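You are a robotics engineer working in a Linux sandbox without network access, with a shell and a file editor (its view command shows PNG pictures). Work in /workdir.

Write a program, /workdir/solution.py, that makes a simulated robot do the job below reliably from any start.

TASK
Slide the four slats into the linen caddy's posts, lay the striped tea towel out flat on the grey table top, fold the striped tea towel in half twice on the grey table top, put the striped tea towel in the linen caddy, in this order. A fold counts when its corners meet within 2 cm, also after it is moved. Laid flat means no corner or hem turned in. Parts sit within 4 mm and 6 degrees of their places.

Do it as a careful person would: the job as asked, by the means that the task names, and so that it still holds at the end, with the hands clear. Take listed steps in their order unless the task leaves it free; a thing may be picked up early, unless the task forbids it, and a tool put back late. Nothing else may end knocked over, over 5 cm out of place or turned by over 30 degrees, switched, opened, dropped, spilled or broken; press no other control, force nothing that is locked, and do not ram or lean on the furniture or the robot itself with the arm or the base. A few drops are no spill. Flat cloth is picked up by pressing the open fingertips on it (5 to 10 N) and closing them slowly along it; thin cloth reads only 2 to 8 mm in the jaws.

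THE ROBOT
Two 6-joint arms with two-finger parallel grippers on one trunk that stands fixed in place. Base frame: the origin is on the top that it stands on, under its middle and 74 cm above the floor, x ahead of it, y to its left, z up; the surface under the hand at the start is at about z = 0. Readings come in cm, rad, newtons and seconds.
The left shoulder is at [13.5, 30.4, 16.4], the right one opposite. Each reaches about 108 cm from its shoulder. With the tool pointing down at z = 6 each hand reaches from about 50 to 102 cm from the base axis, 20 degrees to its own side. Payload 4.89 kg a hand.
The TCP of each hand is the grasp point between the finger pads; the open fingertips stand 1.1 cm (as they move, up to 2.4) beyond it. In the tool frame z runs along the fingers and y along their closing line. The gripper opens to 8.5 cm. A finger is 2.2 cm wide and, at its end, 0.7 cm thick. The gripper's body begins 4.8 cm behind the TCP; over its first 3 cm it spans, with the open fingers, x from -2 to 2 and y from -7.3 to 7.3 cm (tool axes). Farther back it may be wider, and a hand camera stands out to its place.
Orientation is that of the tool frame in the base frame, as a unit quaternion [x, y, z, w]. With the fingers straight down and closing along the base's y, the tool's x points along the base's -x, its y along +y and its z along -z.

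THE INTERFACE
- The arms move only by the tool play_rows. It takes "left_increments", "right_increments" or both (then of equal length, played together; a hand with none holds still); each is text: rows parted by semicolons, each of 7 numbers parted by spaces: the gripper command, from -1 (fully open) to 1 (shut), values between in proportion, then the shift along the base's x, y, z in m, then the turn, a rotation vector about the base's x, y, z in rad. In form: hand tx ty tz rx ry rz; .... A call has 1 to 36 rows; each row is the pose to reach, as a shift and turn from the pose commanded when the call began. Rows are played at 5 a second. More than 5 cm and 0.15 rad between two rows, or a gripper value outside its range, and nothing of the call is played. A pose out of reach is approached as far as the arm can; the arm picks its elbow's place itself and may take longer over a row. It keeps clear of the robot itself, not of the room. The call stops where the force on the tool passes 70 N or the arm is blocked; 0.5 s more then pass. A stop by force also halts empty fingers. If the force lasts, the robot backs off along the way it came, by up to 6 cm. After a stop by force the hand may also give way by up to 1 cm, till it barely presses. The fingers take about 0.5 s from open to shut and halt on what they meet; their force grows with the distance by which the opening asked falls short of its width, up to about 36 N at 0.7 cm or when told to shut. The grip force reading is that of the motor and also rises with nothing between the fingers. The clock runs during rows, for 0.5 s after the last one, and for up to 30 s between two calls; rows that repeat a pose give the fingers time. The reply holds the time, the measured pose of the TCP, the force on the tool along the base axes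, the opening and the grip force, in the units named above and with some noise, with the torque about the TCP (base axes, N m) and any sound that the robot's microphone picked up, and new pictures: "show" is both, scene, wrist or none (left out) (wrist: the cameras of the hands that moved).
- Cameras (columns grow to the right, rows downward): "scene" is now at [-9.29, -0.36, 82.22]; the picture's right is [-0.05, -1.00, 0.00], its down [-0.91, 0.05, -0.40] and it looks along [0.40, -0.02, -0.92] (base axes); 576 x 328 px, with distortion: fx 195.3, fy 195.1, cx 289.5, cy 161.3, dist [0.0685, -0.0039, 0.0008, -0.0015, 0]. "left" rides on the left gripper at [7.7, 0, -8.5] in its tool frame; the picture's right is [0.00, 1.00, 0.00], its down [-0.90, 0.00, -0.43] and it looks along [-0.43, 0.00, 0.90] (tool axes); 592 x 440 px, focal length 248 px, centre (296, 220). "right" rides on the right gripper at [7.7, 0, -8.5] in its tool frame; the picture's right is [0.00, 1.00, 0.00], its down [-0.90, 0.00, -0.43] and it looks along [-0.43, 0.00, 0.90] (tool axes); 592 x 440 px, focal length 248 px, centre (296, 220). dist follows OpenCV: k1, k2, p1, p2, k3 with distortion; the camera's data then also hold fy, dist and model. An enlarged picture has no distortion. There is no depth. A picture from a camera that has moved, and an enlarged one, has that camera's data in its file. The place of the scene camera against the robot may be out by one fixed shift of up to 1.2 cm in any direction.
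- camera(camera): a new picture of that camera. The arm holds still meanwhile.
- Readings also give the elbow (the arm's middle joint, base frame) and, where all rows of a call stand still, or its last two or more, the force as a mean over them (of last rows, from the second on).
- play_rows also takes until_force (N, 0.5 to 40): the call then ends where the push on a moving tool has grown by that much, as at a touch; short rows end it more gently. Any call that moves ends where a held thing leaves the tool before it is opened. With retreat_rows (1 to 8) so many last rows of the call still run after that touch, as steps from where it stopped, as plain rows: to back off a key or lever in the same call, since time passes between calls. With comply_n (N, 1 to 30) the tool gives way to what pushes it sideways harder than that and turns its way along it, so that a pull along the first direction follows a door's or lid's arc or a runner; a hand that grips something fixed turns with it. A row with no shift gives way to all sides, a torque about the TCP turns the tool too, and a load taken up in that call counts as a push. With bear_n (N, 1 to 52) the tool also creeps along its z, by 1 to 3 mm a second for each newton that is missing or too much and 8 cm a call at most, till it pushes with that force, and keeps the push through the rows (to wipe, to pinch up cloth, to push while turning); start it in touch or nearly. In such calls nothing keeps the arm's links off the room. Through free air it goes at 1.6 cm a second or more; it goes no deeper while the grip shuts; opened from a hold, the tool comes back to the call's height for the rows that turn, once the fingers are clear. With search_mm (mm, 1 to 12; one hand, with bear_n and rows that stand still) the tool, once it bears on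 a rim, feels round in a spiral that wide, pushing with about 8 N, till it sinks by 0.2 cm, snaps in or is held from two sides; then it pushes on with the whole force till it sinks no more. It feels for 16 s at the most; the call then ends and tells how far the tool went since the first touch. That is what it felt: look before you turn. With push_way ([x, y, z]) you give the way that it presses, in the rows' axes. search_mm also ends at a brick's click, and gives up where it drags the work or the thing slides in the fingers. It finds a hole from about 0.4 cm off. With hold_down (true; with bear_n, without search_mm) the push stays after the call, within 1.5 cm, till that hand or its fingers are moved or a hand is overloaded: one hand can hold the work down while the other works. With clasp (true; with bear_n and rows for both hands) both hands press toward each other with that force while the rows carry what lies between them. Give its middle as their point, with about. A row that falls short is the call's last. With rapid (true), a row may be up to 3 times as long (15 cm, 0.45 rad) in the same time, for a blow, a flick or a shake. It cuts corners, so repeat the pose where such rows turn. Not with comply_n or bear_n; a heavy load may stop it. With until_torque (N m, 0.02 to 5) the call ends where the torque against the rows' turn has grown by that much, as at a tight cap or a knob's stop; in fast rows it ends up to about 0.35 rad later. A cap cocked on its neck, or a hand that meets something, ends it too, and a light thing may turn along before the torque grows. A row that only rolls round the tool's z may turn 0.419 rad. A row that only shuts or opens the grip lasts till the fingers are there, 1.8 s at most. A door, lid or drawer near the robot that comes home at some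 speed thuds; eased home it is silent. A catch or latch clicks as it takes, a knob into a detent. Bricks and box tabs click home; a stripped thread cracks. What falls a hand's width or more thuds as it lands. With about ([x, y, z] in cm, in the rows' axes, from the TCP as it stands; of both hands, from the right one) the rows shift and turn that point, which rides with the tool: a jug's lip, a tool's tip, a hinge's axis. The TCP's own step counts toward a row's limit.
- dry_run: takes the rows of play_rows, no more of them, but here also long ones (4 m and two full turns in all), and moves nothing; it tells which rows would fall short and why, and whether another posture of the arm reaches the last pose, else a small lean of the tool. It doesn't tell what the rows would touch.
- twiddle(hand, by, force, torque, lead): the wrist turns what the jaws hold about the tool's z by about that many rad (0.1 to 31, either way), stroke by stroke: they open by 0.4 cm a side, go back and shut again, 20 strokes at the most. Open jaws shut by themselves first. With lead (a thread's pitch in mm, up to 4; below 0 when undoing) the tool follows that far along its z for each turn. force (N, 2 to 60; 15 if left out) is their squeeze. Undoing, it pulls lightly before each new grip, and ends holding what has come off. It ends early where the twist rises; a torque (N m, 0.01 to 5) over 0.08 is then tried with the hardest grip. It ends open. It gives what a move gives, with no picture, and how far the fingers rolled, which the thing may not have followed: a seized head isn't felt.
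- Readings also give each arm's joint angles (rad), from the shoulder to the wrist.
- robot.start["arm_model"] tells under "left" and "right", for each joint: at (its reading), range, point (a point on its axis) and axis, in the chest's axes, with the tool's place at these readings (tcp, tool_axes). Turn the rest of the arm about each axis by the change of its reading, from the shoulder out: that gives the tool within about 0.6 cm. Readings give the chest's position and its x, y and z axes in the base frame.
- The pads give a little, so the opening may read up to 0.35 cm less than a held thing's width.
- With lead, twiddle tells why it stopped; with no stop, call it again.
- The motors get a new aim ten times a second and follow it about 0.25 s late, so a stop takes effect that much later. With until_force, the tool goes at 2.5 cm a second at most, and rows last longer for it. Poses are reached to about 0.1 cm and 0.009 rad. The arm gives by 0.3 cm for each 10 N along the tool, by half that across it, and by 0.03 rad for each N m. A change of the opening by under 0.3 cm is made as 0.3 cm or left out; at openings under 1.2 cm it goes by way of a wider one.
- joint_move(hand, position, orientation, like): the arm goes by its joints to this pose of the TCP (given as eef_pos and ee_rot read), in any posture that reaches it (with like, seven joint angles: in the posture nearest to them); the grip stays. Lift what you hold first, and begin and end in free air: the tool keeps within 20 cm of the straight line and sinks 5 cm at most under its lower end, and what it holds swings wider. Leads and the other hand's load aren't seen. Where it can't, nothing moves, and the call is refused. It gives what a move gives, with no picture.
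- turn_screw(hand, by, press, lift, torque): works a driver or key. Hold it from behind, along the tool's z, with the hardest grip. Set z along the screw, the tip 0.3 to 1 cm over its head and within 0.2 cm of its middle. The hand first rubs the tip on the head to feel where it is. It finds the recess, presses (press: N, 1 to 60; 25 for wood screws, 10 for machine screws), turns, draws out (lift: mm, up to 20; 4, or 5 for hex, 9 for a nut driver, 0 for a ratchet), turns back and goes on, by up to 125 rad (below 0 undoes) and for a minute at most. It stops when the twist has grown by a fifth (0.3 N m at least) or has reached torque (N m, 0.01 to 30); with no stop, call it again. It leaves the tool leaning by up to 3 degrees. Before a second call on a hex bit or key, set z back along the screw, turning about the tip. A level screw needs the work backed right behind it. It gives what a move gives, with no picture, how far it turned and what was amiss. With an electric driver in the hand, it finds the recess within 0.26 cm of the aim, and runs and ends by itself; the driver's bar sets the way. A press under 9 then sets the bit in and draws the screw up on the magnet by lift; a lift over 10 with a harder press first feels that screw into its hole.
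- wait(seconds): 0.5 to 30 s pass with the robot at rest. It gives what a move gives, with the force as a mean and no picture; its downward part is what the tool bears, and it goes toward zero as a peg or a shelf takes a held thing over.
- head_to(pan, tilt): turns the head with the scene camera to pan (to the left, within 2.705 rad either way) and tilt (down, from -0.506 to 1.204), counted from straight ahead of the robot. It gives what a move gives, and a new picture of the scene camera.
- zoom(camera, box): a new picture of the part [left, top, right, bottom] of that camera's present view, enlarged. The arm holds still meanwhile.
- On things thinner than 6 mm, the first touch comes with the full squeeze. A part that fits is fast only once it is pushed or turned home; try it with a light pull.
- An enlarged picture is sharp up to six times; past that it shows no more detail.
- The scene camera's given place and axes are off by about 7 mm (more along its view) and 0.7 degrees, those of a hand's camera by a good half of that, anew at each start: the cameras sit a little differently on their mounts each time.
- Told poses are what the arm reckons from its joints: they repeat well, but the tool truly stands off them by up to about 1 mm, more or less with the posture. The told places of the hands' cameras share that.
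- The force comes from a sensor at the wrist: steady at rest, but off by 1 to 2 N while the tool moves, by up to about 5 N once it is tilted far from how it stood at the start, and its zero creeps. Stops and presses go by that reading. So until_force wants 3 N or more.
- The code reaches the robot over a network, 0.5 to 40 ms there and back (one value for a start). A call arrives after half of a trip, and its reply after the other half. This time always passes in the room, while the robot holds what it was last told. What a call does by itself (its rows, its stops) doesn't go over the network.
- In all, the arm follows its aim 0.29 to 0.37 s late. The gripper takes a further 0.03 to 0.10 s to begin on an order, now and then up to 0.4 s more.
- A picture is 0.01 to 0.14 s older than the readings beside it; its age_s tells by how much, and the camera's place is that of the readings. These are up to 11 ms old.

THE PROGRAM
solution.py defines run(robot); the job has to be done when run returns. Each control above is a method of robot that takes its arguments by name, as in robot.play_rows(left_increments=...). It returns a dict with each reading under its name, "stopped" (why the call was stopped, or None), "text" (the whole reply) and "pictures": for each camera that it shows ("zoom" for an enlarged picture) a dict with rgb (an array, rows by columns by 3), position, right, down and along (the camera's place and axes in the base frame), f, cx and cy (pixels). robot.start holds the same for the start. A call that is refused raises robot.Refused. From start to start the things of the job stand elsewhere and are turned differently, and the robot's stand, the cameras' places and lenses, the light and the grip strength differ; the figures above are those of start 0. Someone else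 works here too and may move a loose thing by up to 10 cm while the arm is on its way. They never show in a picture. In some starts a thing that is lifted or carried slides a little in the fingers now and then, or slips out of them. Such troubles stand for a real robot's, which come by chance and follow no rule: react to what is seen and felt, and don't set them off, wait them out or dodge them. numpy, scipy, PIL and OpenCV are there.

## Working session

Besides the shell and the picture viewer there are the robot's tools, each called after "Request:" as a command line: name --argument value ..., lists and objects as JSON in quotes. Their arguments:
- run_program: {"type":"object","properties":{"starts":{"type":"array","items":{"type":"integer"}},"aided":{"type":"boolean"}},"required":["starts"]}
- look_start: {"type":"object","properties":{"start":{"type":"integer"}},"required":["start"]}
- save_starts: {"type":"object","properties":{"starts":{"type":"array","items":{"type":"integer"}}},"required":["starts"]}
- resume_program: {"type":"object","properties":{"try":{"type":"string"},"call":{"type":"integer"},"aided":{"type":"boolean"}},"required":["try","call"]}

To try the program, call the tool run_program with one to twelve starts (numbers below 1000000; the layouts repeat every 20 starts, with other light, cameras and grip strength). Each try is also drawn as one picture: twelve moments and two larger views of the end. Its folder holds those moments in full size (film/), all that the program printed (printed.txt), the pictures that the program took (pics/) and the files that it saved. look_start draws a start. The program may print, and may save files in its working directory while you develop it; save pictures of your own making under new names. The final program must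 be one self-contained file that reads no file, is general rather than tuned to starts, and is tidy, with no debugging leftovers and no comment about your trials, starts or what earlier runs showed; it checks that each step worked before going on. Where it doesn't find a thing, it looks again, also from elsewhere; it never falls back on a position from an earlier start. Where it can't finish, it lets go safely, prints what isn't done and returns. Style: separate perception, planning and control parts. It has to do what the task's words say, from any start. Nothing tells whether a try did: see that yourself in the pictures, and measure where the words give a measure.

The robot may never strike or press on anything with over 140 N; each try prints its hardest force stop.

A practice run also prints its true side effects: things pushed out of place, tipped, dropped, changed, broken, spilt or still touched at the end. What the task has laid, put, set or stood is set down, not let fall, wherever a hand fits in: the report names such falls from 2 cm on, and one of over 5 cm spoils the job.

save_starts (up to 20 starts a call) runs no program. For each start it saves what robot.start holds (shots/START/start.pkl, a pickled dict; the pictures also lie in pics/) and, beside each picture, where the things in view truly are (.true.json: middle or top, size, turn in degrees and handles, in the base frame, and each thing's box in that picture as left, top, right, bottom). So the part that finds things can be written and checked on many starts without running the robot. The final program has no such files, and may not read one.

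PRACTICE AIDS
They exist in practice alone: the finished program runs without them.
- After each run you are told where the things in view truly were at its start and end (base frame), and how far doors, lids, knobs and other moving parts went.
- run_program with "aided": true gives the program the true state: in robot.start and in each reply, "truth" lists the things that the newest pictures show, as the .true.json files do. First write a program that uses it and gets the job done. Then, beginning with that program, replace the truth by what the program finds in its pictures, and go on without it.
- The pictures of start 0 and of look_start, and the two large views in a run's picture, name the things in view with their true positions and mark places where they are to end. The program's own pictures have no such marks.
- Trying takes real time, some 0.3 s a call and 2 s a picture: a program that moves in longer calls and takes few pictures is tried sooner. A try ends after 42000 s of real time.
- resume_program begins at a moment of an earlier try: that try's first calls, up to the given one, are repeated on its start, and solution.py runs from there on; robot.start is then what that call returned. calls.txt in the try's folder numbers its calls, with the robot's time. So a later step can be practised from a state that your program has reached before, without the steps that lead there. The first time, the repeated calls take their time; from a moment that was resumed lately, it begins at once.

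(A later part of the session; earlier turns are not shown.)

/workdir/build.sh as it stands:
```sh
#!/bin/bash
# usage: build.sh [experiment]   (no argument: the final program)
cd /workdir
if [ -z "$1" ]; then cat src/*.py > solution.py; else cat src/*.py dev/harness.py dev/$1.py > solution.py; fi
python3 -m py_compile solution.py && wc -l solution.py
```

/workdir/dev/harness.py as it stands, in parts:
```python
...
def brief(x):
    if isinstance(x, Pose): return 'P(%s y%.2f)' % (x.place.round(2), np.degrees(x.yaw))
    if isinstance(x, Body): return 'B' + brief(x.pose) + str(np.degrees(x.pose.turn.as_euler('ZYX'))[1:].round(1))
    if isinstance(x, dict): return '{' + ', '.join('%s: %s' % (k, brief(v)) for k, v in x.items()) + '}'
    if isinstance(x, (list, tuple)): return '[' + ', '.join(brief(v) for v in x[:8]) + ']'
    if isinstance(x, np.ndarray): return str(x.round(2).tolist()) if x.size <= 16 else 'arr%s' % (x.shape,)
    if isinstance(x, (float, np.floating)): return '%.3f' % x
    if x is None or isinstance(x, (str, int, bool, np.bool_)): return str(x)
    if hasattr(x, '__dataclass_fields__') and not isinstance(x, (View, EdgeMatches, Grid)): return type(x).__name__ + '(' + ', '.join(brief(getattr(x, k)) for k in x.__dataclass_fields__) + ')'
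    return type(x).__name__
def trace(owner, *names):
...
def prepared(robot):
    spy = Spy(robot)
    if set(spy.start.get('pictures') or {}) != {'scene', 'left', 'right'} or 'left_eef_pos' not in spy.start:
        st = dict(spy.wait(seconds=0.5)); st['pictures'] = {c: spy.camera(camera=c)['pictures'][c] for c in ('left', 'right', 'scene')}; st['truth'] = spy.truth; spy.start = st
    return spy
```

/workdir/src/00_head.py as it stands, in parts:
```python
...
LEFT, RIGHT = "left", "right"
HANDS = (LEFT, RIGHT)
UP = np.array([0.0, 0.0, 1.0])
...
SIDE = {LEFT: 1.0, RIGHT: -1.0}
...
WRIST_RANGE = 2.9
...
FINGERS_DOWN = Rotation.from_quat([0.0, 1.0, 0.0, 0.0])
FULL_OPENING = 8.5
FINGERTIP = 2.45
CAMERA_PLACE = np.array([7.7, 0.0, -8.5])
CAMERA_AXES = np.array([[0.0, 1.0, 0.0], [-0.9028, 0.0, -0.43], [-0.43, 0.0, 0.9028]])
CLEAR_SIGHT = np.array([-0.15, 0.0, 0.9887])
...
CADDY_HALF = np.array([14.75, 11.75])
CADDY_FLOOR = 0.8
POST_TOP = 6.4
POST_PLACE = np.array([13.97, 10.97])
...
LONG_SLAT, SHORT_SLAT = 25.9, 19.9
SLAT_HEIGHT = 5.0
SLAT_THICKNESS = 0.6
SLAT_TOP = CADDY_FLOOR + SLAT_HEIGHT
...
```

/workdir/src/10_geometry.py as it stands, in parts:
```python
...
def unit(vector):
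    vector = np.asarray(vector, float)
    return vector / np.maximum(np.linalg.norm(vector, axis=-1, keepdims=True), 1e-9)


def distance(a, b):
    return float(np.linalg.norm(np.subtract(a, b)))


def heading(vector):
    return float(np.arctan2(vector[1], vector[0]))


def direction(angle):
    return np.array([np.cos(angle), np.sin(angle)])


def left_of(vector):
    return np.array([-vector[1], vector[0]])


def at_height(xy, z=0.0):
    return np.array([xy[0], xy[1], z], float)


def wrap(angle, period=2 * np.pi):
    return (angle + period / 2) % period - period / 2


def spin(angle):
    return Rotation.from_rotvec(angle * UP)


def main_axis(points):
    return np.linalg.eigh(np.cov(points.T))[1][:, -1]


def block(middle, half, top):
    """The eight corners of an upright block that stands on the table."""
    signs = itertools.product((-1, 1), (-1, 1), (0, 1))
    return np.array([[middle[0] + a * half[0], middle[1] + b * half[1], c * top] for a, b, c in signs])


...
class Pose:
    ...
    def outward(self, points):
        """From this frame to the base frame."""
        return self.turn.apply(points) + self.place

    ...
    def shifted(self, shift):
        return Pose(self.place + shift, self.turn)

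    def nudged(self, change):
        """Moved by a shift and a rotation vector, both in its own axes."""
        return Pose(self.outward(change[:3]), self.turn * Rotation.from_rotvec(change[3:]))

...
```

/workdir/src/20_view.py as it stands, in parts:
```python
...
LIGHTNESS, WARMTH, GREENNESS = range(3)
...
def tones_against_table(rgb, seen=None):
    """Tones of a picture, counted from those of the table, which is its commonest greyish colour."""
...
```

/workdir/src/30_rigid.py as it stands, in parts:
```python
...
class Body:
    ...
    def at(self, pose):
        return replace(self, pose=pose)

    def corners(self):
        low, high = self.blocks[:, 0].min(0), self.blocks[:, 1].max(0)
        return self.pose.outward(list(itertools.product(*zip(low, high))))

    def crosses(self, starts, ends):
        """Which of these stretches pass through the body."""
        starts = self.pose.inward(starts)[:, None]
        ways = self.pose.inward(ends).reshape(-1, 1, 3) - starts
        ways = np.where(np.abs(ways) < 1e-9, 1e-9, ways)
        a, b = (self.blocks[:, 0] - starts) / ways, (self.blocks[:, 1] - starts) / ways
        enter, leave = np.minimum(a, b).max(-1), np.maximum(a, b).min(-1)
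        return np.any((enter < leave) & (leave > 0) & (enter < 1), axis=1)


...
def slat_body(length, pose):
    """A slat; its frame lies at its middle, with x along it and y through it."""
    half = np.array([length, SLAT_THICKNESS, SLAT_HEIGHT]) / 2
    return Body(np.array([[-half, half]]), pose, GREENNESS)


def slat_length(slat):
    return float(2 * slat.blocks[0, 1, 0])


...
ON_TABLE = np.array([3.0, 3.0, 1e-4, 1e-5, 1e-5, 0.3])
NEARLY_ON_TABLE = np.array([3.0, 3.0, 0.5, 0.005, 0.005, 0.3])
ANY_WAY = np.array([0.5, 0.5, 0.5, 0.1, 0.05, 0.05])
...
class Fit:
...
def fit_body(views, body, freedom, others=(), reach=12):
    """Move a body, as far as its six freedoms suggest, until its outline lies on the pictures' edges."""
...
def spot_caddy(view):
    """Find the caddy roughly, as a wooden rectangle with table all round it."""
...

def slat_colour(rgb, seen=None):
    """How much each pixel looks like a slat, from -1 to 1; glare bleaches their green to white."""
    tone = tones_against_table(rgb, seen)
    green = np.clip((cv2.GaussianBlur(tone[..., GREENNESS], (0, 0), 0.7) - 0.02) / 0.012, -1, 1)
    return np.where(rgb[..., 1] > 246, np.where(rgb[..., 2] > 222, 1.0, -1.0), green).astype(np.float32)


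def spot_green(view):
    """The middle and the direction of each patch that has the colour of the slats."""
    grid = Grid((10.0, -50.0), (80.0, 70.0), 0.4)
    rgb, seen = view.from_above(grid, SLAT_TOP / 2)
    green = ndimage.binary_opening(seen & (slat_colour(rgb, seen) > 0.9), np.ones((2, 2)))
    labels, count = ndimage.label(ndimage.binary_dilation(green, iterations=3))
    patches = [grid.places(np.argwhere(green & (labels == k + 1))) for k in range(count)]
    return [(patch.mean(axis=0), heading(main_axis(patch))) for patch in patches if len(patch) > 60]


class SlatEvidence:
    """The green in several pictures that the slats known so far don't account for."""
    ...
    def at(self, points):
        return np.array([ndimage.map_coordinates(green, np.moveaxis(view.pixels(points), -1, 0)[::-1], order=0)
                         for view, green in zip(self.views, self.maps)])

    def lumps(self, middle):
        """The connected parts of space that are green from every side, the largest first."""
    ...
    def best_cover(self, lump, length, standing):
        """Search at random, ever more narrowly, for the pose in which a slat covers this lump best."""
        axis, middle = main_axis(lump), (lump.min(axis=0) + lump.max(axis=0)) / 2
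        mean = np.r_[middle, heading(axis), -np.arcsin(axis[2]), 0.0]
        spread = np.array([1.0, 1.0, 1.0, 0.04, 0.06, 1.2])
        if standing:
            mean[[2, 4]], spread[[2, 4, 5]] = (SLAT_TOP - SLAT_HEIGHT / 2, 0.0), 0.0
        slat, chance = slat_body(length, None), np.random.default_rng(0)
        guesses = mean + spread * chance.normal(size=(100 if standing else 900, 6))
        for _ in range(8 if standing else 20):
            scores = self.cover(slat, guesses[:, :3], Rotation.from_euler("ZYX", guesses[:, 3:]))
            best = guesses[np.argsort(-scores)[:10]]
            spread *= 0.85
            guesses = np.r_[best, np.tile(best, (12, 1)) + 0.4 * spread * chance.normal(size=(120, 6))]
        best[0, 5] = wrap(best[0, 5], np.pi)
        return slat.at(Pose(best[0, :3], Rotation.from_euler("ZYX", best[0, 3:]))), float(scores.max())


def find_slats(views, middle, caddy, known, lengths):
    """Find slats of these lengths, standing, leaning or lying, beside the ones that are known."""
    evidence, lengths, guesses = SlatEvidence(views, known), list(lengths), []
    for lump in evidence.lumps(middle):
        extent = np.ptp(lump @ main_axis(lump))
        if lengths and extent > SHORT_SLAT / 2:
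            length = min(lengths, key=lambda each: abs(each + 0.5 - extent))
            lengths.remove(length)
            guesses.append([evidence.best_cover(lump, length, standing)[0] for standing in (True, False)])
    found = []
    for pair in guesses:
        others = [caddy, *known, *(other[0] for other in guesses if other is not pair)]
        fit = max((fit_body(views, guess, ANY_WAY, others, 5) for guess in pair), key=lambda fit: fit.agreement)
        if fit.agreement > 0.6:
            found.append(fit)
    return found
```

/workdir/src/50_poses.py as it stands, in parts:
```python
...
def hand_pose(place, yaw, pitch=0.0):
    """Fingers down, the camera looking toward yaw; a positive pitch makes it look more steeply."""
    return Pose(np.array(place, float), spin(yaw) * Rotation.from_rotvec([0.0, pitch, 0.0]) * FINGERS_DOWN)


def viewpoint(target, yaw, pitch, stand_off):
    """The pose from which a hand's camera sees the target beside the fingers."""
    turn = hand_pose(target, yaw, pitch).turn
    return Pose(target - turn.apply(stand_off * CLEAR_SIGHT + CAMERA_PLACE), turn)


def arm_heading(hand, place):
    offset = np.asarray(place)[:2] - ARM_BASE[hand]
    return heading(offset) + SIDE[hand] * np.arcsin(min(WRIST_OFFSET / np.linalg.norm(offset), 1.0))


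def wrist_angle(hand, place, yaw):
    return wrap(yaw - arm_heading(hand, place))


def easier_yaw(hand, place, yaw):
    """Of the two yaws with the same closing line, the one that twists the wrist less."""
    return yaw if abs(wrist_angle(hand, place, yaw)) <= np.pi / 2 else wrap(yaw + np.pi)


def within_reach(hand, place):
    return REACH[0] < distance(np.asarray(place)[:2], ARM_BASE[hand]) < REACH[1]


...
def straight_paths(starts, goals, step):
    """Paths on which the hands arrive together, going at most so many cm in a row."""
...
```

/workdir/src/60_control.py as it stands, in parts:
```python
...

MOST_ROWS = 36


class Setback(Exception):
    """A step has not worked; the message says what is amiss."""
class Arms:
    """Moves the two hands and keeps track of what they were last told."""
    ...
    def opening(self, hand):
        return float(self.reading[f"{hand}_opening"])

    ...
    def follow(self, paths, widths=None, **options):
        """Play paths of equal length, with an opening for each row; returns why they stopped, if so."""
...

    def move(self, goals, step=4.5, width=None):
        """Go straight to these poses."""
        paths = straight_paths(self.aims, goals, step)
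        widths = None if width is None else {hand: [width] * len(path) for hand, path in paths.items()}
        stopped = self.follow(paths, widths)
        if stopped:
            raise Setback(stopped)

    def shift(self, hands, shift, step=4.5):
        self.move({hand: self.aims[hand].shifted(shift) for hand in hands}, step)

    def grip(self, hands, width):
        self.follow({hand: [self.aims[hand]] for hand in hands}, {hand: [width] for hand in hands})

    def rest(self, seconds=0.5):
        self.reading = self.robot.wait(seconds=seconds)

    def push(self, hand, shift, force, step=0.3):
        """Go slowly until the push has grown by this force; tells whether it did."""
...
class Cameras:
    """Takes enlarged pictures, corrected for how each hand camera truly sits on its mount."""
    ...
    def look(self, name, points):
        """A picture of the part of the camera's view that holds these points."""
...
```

View /workdir/v/a.png

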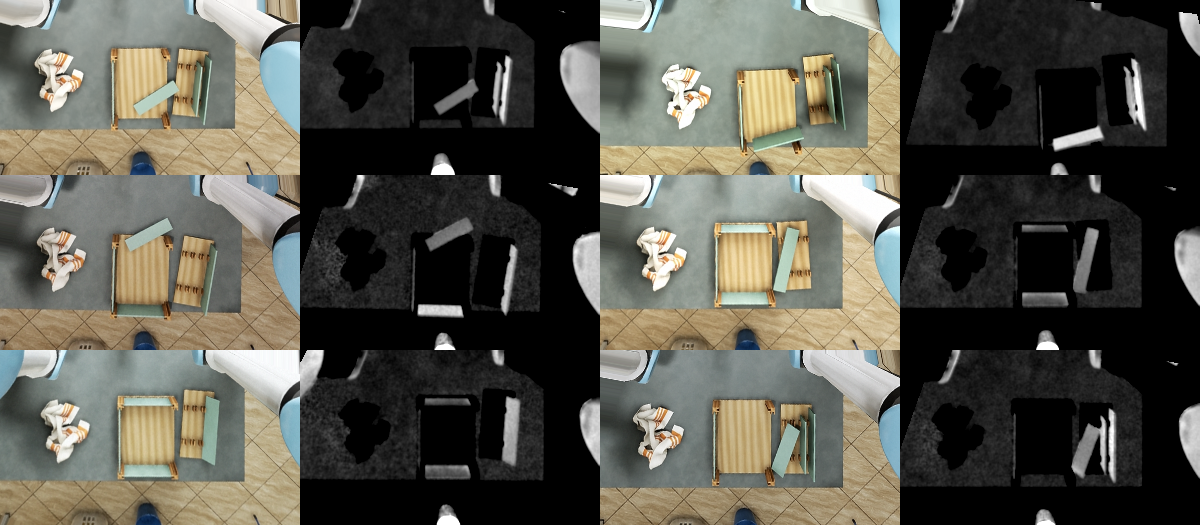

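```bash
cd /workdir; python3 - <<'E'
p='src/30_rigid.py'; s=open(p).read()
a=s.index('def slat_colour'); b=s.index('def spot_green')
s=s[:a]+'''def slat_colour(rgb):
    """How much each pixel looks like a slat, from -1 to 1; glare bleaches their green to white."""
    tone = cv2.GaussianBlur(tones_against_table(rgb), (0, 0), 0.7)
    green = np.where(tone[..., WARMTH] > -0.25, np.clip((tone[..., GREENNESS] - 0.02) / 0.012, -1, 1), -1.0)
    return np.where(rgb[..., 1] > 246, np.where(rgb[..., 2] > 222, 1.0, -1.0), green).astype(np.float32)


'''+s[b:]
s=s.replace('''    green = ndimage.binary_opening(seen & (slat_colour(rgb, seen) > 0.9), np.ones((2, 2)))
''','''    tone = tones_against_table(rgb, seen)
    green = ndimage.binary_opening(seen & (tone[..., GREENNESS] > 0.032) & (tone[..., WARMTH] > -0.18))
''')
a=s.index('def find_slats')
s=s[:a]+'''def find_slats(views, middle, caddy, known):
    """Find slats, standing, leaning or lying, beside the ones that are known."""
    evidence, guesses = SlatEvidence(views, known), []
    for lump in evidence.lumps(middle):
        extent = np.ptp(lump @ main_axis(lump))
        if extent > SHORT_SLAT / 2:
            lengths = (LONG_SLAT,) if extent > LONG_SLAT - 1 else (SHORT_SLAT, LONG_SLAT)
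            guesses.append([evidence.best_cover(lump, *kind) for kind in itertools.product(lengths, (True, False))])
    found = []
    for group in guesses:
        others = [caddy, *known, *(other[0] for other in guesses if other is not group)]
        fit = max((fit_body(views, guess, ANY_WAY, others, 5) for guess in group), key=lambda each: each.agreement)
        if fit.agreement > 0.6 and all(distance(fit.body.pose.place, slat.pose.place) > 1 for slat in found):
            found.append(fit.body)
    return found
'''
s=s.replace("best[0, 3:]))), float(scores.max())","best[0, 3:])))")
s=s.replace('''    def crosses(self''','''    def gap(self, points):
        """How near the nearest of these points comes to the body."""
        points = self.pose.inward(points)[:, None]
        outside = np.maximum(self.blocks[:, 0] - points, points - self.blocks[:, 1])
        return float(outside.max(axis=-1).min())

    def crosses(self''')
open(p,'w').write(s)

p='src/00_head.py'; s=open(p).read()
s=s.replace("FINGERTIP = 2.45\n","FINGERTIP = 2.45\nFINGER_HALF_WIDTH = 1.1\n")
open(p,'w').write(s)

p='src/50_poses.py'; s=open(p).read()
s=s.replace('''def arm_heading(''','''def tip_reach(width):
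    """How far the fingertips stand beyond the TCP at this opening."""
    return FINGERTIP - 0.0243 * max(width - 1.07, 0.0) ** 2


def finger_skin(width):
    """Points on the fingers, in the tool frame; they get thicker toward the gripper's body."""
    heights = np.linspace(0.0, 7.0, 15)
    thickness = np.interp(heights, [2.0, 3.7, 5.0], [0.8, 1.5, 3.1])
    return np.array([[x * FINGER_HALF_WIDTH, side * (width / 2 + part * thick), tip_reach(width) - height]
                     for height, thick in zip(heights, thickness)
                     for x, side, part in itertools.product((-1, 0, 1), (-1, 1), np.linspace(0, 1, 6))])


def arm_heading(''')
s+='''

def paths_through(starts, stages, step):
    paths = {hand: [] for hand in stages[0]}
    for before, stage in zip([starts, *stages], stages):
        for hand, path in straight_paths(before, stage, step).items():
            paths[hand] += path
    return paths


def raised(pose, height):
    return pose.shifted(max(height - pose.place[2], 0.0) * UP)
'''
open(p,'w').write(s)

p='src/60_control.py'; s=open(p).read()
a=s.index('    def move(self'); b=s.index('    def shift(self')
s=s[:a]+'''    def move(self, *stages, step=4.5, width=None):
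        """Go straight to each set of poses in turn."""
        paths = paths_through(self.aims, stages, step)
        widths = None if width is None else {hand: [width] * len(path) for hand, path in paths.items()}
        stopped = self.follow(paths, widths)
        if stopped:
            raise Setback(stopped)

    def travel(self, goals, height=CLEAR_HEIGHT, **options):
        """Go to these poses by a way that keeps above this height."""
        over = {hand: raised(goal, height) for hand, goal in goals.items()}
        stages = [over, goals] if any(goal.place[2] < height - 0.5 for goal in goals.values()) else [goals]
        if any(self.aims[hand].place[2] < height - 0.5 for hand in goals):
            stages.insert(0, {hand: raised(self.aims[hand], height) for hand in goals})
        self.move(*stages, **options)

    def trim(self, hand, goal):
        """Take out what is left between a hand and its goal."""
        for _ in range(3):
            pose = self.pose(hand)
            if distance(pose.place[:2], goal.place[:2]) < 0.03 and (pose.turn * goal.turn.inv()).magnitude() < 0.003:
                break
            self.aims[hand] = pose
            self.move({hand: goal})

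'''+s[b:]
s=s.replace("for hand in hands}, step)","for hand in hands}, step=step)")
s=s.replace("MOST_ROWS = 36\n","MOST_ROWS = 36\nCLEAR_HEIGHT = 13.0\n")
open(p,'w').write(s)
E
cat > src/52_slat_plans.py <<'E'


# ======================================================================================
# Planning: the slats
# ======================================================================================

SLAT_OPENING = 2.2
SLAT_BITE = 1.1
CARRY_HEIGHT = POST_TOP + 1.8


def slots(caddy):
    """The four slats as they are to sit."""
    x, y = POST_PLACE
    sides = [(LONG_SLAT, 0, -y, 0), (LONG_SLAT, 0, y, 0), (SHORT_SLAT, x, 0, np.pi / 2), (SHORT_SLAT, -x, 0, np.pi / 2)]
    return [slat_body(length, caddy.pose * Pose(np.array([*xy, SLAT_TOP - SLAT_HEIGHT / 2]), spin(yaw)))
            for length, *xy, yaw in sides]


def sits_in(slat, slot):
    """Whether a slat is within 3.5 mm and a few degrees of this place."""
    aligned = np.abs(np.diag((slot.pose.turn.inv() * slat.pose.turn).as_matrix())).min() > np.cos(0.07)
    return slat_length(slat) == slat_length(slot) and aligned and distance(slat.pose.place, slot.pose.place) < 0.35


@dataclass(frozen=True)
class SlatGrasp:
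    """A way to take a slat: lean is how far it is from standing, span the width between the jaws."""
    pose: Pose
    width: float
    span: float
    lean: float
    room: float

    @property
    def by_faces(self):
        return self.span == SLAT_THICKNESS


def slat_grasp(slat, obstacles):
    """Take a standing slat by its faces and a fallen one by its edges, where the fingers have room."""
    along, _, upward = slat.pose.turn.as_matrix().T
    upward = upward if upward[2] > 0 else -upward
    along = along * np.sign(along[:2] @ direction(easier_yaw(LEFT, slat.pose.place, heading(along))))
    over = unit(UP - along[2] * along)
    lean = float(np.arccos(min(upward @ over, 1.0)))
    if lean < 0.45:
        over, span, width, rise = upward, SLAT_THICKNESS, SLAT_OPENING, SLAT_HEIGHT / 2 - SLAT_BITE
    else:
        span = SLAT_HEIGHT * np.sin(lean) + SLAT_THICKNESS * np.cos(lean)
        lower_corner = (SLAT_THICKNESS * np.sin(lean) - SLAT_HEIGHT * np.cos(lean)) / 2
        width, rise = span + 1.1, lower_corner - 0.45 + tip_reach(span)
    turn = Rotation.from_matrix(np.column_stack([-along, np.cross(over, along), -over]))
    grasps = []
    for offset in (0, 2, -2, 4, -4, 6, -6, 8, -8):
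        pose = Pose(slat.pose.place + offset * along + rise * over, turn)
        room = min(thing.gap(pose.outward(finger_skin(width))) for thing in obstacles)
        grasps.append(SlatGrasp(pose, width, span, lean, min(room, 0.2)))
    return max(grasps, key=lambda grasp: grasp.room)


def holding_pose(hand, held, goal, near):
    """The hand's pose, with the fingers down, that puts the middle of a held slat at the goal."""
    yaw = near + wrap(goal.yaw - near, np.pi)
    if abs(wrist_angle(hand, goal.place, yaw)) > WRIST_RANGE - 0.3:
        yaw += np.pi
    pose = hand_pose(goal.place, yaw)
    return pose.shifted(-pose.turn.apply(held))


def handover_poses(place, held):
    """The hands lean apart, so that the right one meets the edge of the slat that the left holds flat."""
    slat = Pose(place, Rotation.from_rotvec([np.pi / 4, 0.0, 0.0]))
    turn = slat.turn.inv() * FINGERS_DOWN
    aside = held[0] - 6.0 * (1 if held[0] > 0 else -1)
    taker = slat * hand_pose([aside, 0.0, SLAT_HEIGHT / 2 - SLAT_BITE + 0.5], 0.0)
    return Pose(place - turn.apply(held), turn), taker
E
cat > src/70_survey.py <<'E'


# ======================================================================================
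# The job: keeping track of the caddy
# ======================================================================================

OUT_OF_SIGHT = {LEFT: hand_pose([58.0, 30.0, 36.0], 0.0), RIGHT: hand_pose([58.0, -12.0, 36.0], 0.0)}
OUT_OF_THE_WAY = {LEFT: hand_pose([48.0, 42.0, 30.0], 0.0), RIGHT: hand_pose([48.0, -42.0, 30.0], 0.0)}
WORK_AREA = block((45.0, -3.0), (30.0, 62.0), POST_TOP)


class CaddyWatch:
    """Knows where the caddy is, which of its sides are filled, and where the loose slats are."""

    def __init__(self, arms, cameras):
        self.arms, self.cameras = arms, cameras
        self.caddy = None
        self.filled = set()
        self.loose = []

    def seated(self, caddy=None):
        return [slots(caddy or self.caddy)[side] for side in sorted(self.filled)]

    def overview(self):
        self.arms.travel(OUT_OF_SIGHT)
        return self.cameras.look("scene", WORK_AREA)

    def view_from(self, hand, pose, points):
        other, = set(HANDS) - {hand}
        self.arms.travel({hand: pose, other: OUT_OF_THE_WAY[other]})
        self.arms.rest()
        return self.cameras.look(hand, points)

    def search(self):
        """Find the caddy roughly: from the head, or failing that from a hand."""
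        caddy = spot_caddy(self.overview())
        for y in (10.0, 35.0, -15.0):
            caddy = caddy or spot_caddy(self.view_from(LEFT, viewpoint([45.0, y, 0.0], 0.0, 0.1, 46.0), WORK_AREA))
        if caddy is None:
            raise Setback("the caddy is not to be seen")
        self.caddy = self.turned_like_before(caddy)

    def turned_like_before(self, caddy):
        before = self.caddy.pose.yaw if self.caddy else 0.0
        return caddy.at(Pose(caddy.pose.place, spin(before + wrap(caddy.pose.yaw - before, np.pi))))

    def surroundings(self):
        return self.caddy.pose.outward(block((0.0, 0.0), CADDY_HALF + 2.5, POST_TOP))

    def sighting(self, view, freedom, held=()):
        """The caddy fitted to a picture, from where it was or else from where it is spotted."""
        for spot in (lambda _: self.caddy, spot_caddy):
            guess = spot(view)
            if guess is not None:
                guess = self.turned_like_before(guess)
                fit = fit_body([view], guess, freedom, [*self.seated(guess), *self.loose, *held])
                if fit.agreement > 0.75:
                    return fit
        return None

    def calibrate(self, hand):
        """Look at the caddy from several sides to learn how this hand's camera is mounted."""
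        sightings = []
        for yaw, aside in itertools.product((0.0, -np.pi / 2, -np.pi / 4), (15.0, -15.0)):
            yaw *= SIDE[hand]
            target = self.caddy.pose.place + at_height(aside * left_of(direction(yaw)), 3.0)
            if len(sightings) < 4 and within_reach(hand, target + [4.0, -4.0 * SIDE[hand], 0.0]):
                view = self.view_from(hand, viewpoint(target, yaw, 0.1, 36.0), self.surroundings())
                fit = self.sighting(view, NEARLY_ON_TABLE)
                sightings += fit.matches if fit else []
        if len(sightings) >= 3:
            correction, caddy, error = calibrate(sightings, self.caddy)
            if error < 0.6:
                self.cameras.corrections[hand], self.caddy = correction, caddy
                return
        raise Setback(f"the {hand} camera's views of the caddy don't agree")

    def measure(self, hand=LEFT, aside=0.0):
        """Look at the caddy from above and take its place from that."""
        for _ in range(2):
            pose = viewpoint(self.caddy.pose.place + [0.0, aside, 3.0], 0.0, 0.1, 38.0)
            view = self.view_from(hand, pose, self.surroundings())
            fit = self.sighting(view, ON_TABLE)
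            if fit:
                self.caddy = fit.body
                return view
            self.search()
        raise Setback("the caddy can't be made out clearly")

    def check_slats(self):
        """Measure the caddy and forget every slat that isn't where it should be."""
        view = self.measure(aside=5.0)
        for side in sorted(self.filled):
            slot = slots(self.caddy)[side]
            others = [self.caddy, *self.loose, *(slots(self.caddy)[other] for other in self.filled - {side})]
            fit = fit_body([view], slot, ON_TABLE / 20, others, 5)
            if fit.agreement < 0.5 or not sits_in(fit.body, slot):
                self.filled.remove(side)
        if self.loose:
            view = self.cameras.look(LEFT, np.concatenate([slat.corners() for slat in self.loose]))
            fits = [fit_body([view], slat, ON_TABLE / 10, self.beside(slat), 5) for slat in self.loose]
            self.loose = [slat for slat, fit in zip(self.loose, fits) if fit.agreement > 0.5]

    def beside(self, slat):
        return [self.caddy, *self.seated(), *(other for other in self.loose if other is not slat)]

    def missing(self):
        return len(slots(self.caddy)) - len(self.filled) - len(self.loose)

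    def inspect(self, place, yaw):
        """Look for slats round a place, from above it and from both sides of this direction."""
        middle, yaw = at_height(place, 2.0), easier_yaw(LEFT, place, yaw)
        poses = [viewpoint(middle + at_height(aside * left_of(direction(yaw))), yaw, 0.1, 37.0)
                 for aside in np.linspace(-18.0, 18.0, 13)]
        poses = [pose for pose in poses if within_reach(LEFT, pose.place)]
        if len(poses) < 5:
            return
        above = min(poses[2:-2], key=lambda pose: distance(pose.place, middle))
        views = [self.view_from(LEFT, pose, block(place, (18.0, 18.0), POST_TOP))
                 for pose in (poses[0], above, poses[-1])]
        for slat in find_slats(views, middle, self.caddy, [*self.seated(), *self.loose]):
            sides = {side for side, slot in enumerate(slots(self.caddy)) if sits_in(slat, slot)}
            self.filled |= sides
            self.loose += [] if sides else [slat]

    def take_stock(self, last_seen=None):
        """Account for all four slats, looking first where one was last seen and then everywhere."""
        self.check_slats()
        if self.missing() > 0 and last_seen is not None:
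            self.inspect(last_seen.place, last_seen.yaw)
        if self.missing() > 0:
            known = [*self.seated(), *self.loose]
            patches = spot_green(self.overview())
            patches.sort(key=lambda patch: any(slat.gap([at_height(patch[0], 3.0)]) < 3.0 for slat in known))
            for place, yaw in patches:
                if self.missing() > 0:
                    self.inspect(place, yaw)
E
cat > src/72_slats.py <<'E'


# ======================================================================================
# The job: the slats
# ======================================================================================

class SlatFitter:
    """Slides the slats into the posts with the left hand."""

    def __init__(self, arms, cameras, watch):
        self.arms, self.cameras, self.watch = arms, cameras, watch

    def fit_all(self):
        watch, last_seen = self.watch, None
        for _ in range(16):
            watch.take_stock(last_seen)
            empty = {side: slot for side, slot in enumerate(slots(watch.caddy)) if side not in watch.filled}
            if not empty:
                return
            choices = [(slat, slat_grasp(slat, watch.beside(slat)), side) for slat in watch.loose
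                       for side, slot in empty.items() if slat_length(slot) == slat_length(slat)]
            if not choices:
                raise Setback("a slat is not to be found")
            slat, grasp, side = min(choices, key=lambda choice: distance(choice[0].pose.place, watch.caddy.pose.place))
            try:
                self.advance(slat, grasp, side)
            except Setback as setback:
                print(f"Trying a slat again: {setback}")
                self.let_go()
            last_seen = self.last_seen
        raise Setback("a slat won't go into its posts")

    def advance(self, slat, grasp, side):
        """Bring a slat one step nearer: free it, lay it flat, stand it up or slide it in."""
        grasp = self.approach(slat, grasp)
        held = grasp.pose.inward(self.last_seen.place)
        if grasp.room < 0.0 and not grasp.by_faces:
            self.draw_clear(slat, grasp)
            return
        self.pick(slat, grasp)
        if grasp.by_faces:
            self.slide_in(slat, held, side)
        elif grasp.lean > 1.25 and self.arms.opening(LEFT) > SLAT_HEIGHT - 0.4:
            self.stand_up(held)
        else:
            self.set_on_floor(LEFT, held)

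    def approach(self, slat, grasp):
        """Stop over the slat and make sure that it is still there."""
        others = self.watch.beside(slat)
        self.watch.loose = [other for other in self.watch.loose if other is not slat]
        self.last_seen = slat.pose
        self.arms.travel({LEFT: grasp.pose.shifted(12.0 * UP)}, width=grasp.width)
        fit = fit_body([self.cameras.look(LEFT, slat.corners())], slat, ON_TABLE / 10, others, 6)
        if fit.agreement < 0.35:
            raise Setback("the slat has been moved")
        if grasp.lean > 0.1:
            return grasp
        self.last_seen = fit.body.pose
        return slat_grasp(fit.body, others)

    def pick(self, slat, grasp):
        arms = self.arms
        arms.move({LEFT: grasp.pose.nudged([0.0, 0.0, -4.5, 0.0, 0.0, 0.0])})
        if arms.push(LEFT, grasp.pose.place - arms.aims[LEFT].place, 5.0, step=0.5):
            if distance(arms.pose(LEFT).place, grasp.pose.place) > (1.5 if grasp.by_faces else 0.4):
                raise Setback("the fingers don't get round the slat")
            arms.shift([LEFT], 0.25 * UP)
        arms.grip([LEFT], 0.0)
        self.check_hold(LEFT)
        self.carry(LEFT, arms.aims[LEFT].shifted((CARRY_HEIGHT - slat.corners()[:, 2].min()) * UP))

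    def holds(self, hand):
        return self.arms.widths[hand] == 0.0 and self.arms.opening(hand) > SLAT_THICKNESS / 2

    def check_hold(self, hand):
        if not self.holds(hand):
            raise Setback("the slat is not in the fingers")

    def carry(self, hand, *poses):
        try:
            self.arms.move(*({hand: pose} for pose in poses), step=3.0)
        finally:
            self.last_seen = self.arms.pose(hand)
        self.check_hold(hand)

    def slide_in(self, slat, held, side):
        arms, watch = self.arms, self.watch
        home = holding_pose(LEFT, held, slots(watch.caddy)[side].pose, arms.aims[LEFT].yaw + np.pi)
        inward = unit(at_height(watch.caddy.pose.place - slots(watch.caddy)[side].pose.place))
        self.carry(LEFT, home.shifted(3.0 * inward + (CARRY_HEIGHT - CADDY_FLOOR) * UP))
        in_hand = slat.at(arms.pose(LEFT) * Pose(held, FINGERS_DOWN))
        view = self.cameras.look(LEFT, watch.surroundings())
        fit = fit_body([view], watch.caddy, ON_TABLE / 10, [in_hand, *watch.seated()], 5)
        if fit.agreement < 0.3 or distance(fit.body.pose.place, watch.caddy.pose.place) > 0.25:
            watch.measure()
            home = holding_pose(LEFT, held, slots(watch.caddy)[side].pose, home.yaw + np.pi)
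        self.carry(LEFT, home.shifted((CARRY_HEIGHT - CADDY_FLOOR) * UP))
        self.find_grooves(home)
        arms.push(LEFT, (home.place[2] - 0.6 - arms.aims[LEFT].place[2]) * UP, 10.0, step=0.4)
        self.release(LEFT)
        watch.filled.add(side)

    def find_grooves(self, home):
        """Lower the slat gently, a little to one side or the other until it enters both posts."""
        arms = self.arms
        rim = home.shifted((POST_TOP - CADDY_FLOOR) * UP)
        arms.push(LEFT, (rim.place[2] + 0.35 - arms.aims[LEFT].place[2]) * UP, 4.0)
        for along, across, turn in GROOVE_SEARCH:
            self.check_hold(LEFT)
            height = max(arms.aims[LEFT].place[2] + 0.15, rim.place[2] + 0.4)
            goal = raised(rim.nudged([along, across, 0.0, 0.0, 0.0, turn]), height)
            arms.move({LEFT: goal})
            arms.trim(LEFT, goal)
            if not arms.push(LEFT, (rim.place[2] - 1.2 - height) * UP, 3.5, step=0.2):
                return
            arms.shift([LEFT], 0.2 * UP)
        raise Setback("the slat doesn't enter the grooves")

    def release(self, hand):
        self.arms.grip([hand], min(self.arms.opening(hand) + SLAT_OPENING - SLAT_THICKNESS, FULL_OPENING))
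        self.arms.move({hand: raised(self.arms.aims[hand], CLEAR_HEIGHT)}, step=3.0)

    def set_on_floor(self, hand, held):
        """Set a slat down slantwise in the middle of the caddy, where there is room all round it."""
        spot = self.watch.caddy.pose * Pose((CARRY_HEIGHT + SLAT_HEIGHT / 2) * UP, spin(0.55))
        self.carry(hand, holding_pose(hand, held, spot, self.arms.aims[hand].yaw + np.pi))
        self.arms.push(hand, -(CARRY_HEIGHT + SLAT_HEIGHT / 2) * UP, 4.0, step=0.4)
        self.release(hand)

    def stand_up(self, held):
        """Pass a slat that is held flat to the right hand, which stands it on its edge."""
        arms = self.arms
        place = at_height(self.watch.caddy.pose.place, CARRY_HEIGHT + SLAT_HEIGHT / 2)
        giver, taker = handover_poses(place, held)
        self.carry(LEFT, giver)
        arms.move({RIGHT: taker.nudged([0.0, 0.0, -7.0, 0.0, 0.0, 0.0])}, width=SLAT_OPENING + 1.0)
        arms.push(RIGHT, taker.place - arms.aims[RIGHT].place, 5.0, step=0.5)
        arms.grip([RIGHT], 0.0)
        self.check_hold(RIGHT)
        arms.grip([LEFT], SLAT_HEIGHT + 1.5)
        arms.move({LEFT: giver.nudged([0.0, 0.0, -8.0, 0.0, 0.0, 0.0])}, {LEFT: OUT_OF_THE_WAY[LEFT]})
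        self.set_on_floor(RIGHT, taker.inward(place))

    def draw_clear(self, slat, grasp):
        """Slide a lying slat away from its neighbours with the fingertips."""
        arms, others = self.arms, self.watch.beside(slat)
        ways = [side * at_height(left_of(direction(slat.pose.yaw))) for side in (-1, 1)]
        way = max(ways, key=lambda each: min(thing.gap([at_height(slat.pose.place + 4 * each, 4.0)]) for thing in others))
        arms.move({LEFT: Pose(slat.pose.place + (FINGERTIP + 3.0) * UP, grasp.pose.turn)}, width=0.5)
        arms.push(LEFT, -4.0 * UP, 4.0)
        arms.shift([LEFT], -0.1 * UP)
        arms.push(LEFT, 3.0 * way, 8.0)
        self.release(LEFT)

    def let_go(self):
        """After a setback: empty hands draw back, and a slat that is still held is set down."""
        arms = self.arms
        holder = next((hand for hand in HANDS if self.holds(hand)), None)
        for hand in set(HANDS) - {holder}:
            if arms.aims[hand].place[2] < 2 * CLEAR_HEIGHT:
                arms.grip([hand], max(arms.widths[hand], SLAT_OPENING))
                arms.move({hand: arms.aims[hand].nudged([0.0, 0.0, -8.0, 0.0, 0.0, 0.0])})
            if holder:
                arms.travel({hand: OUT_OF_THE_WAY[hand]})
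        if holder:
            try:
                self.set_on_floor(holder, np.array([0.0, 0.0, SLAT_HEIGHT / 2 - SLAT_BITE]))
            except Setback:
                self.release(holder)
E
python3 - <<'E'
p='/workdir/src/52_slat_plans.py'; s=open(p).read()
s=s.replace('''CARRY_HEIGHT = POST_TOP + 1.8
''','''CARRY_HEIGHT = POST_TOP + 1.8

# Shifts along and across a slat, and turns, with which it is offered to the grooves.
GROOVE_SEARCH = [(0, 0, 0), (0, 0.08, 0), (0, -0.08, 0), (0, 0, 0.006), (0, 0, -0.006),
                 (0.3, 0, 0), (-0.3, 0, 0), (0, 0.16, 0), (0, -0.16, 0)]
''')
open(p,'w').write(s)
p='/workdir/src/72_slats.py'; s=open(p).read()
s=s.replace('''        self.arms, self.cameras, self.watch = arms, cameras, watch

    def fit_all(self):
        watch, last_seen = self.watch, None
''','''        self.arms, self.cameras, self.watch = arms, cameras, watch
        self.last_seen = None

    def fit_all(self):
        watch = self.watch
''').replace("watch.take_stock(last_seen)","watch.take_stock(self.last_seen)").replace("            last_seen = self.last_seen\n","")
open(p,'w').write(s)
p='/workdir/dev/harness.py'; s=open(p).read()
s=s.replace("    if isinstance(x, dict)","    if isinstance(x, Fit): return 'Fit(%s a=%.2f n=%d)' % (brief(x.body), x.agreement, sum(m.expected for m in x.matches))\n    if isinstance(x, dict)")
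s+='''def seed():
    import re
    return int(re.findall(r'start(\\d+)', os.getcwd())[-1])
'''
open(p,'w').write(s)
E
cat > dev/x3.py <<'E'
trace(None, 'fit_body', 'find_slats', 'spot_green', 'calibrate', 'spot_caddy'); trace(SlatFitter, 'approach', 'advance')
DROPS = 2
def run(robot):
    robot = prepared(robot); arms = Arms(robot); cams = Cameras(robot, arms); watch = CaddyWatch(arms, cams)
    rng = np.random.default_rng(seed()); when = set(rng.choice(5, DROPS, replace=False).tolist()); count = [0]
    slide = SlatFitter.slide_in
    def dropping(self, slat, held, side):
        count[0] += 1
        if count[0] - 1 in when:
            home = holding_pose(LEFT, held, slots(watch.caddy)[side].pose, arms.aims[LEFT].yaw + np.pi)
            inward = unit(at_height(watch.caddy.pose.place - slots(watch.caddy)[side].pose.place))
            path = straight_paths(arms.aims, {LEFT: home.shifted(3 * inward + (CARRY_HEIGHT - CADDY_FLOOR) * UP)}, 3)[LEFT]; n = int((len(path) - 2) * rng.uniform(0.05, 1))
            arms.follow({LEFT: path[:n + 2]}, {LEFT: [0] * n + [3] * 2}); self.last_seen = arms.pose(LEFT); raise Setback('on purpose')
        return slide(self, slat, held, side)
    SlatFitter.slide_in = dropping
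    arms.grip(HANDS, 2.2)
    watch.search(); watch.calibrate(LEFT)
    try: SlatFitter(arms, cams, watch).fit_all(); print('DONE')
    except Setback as e: print('FAILED', e)
E
./build.sh x3
```

```text
1201 solution.py
```

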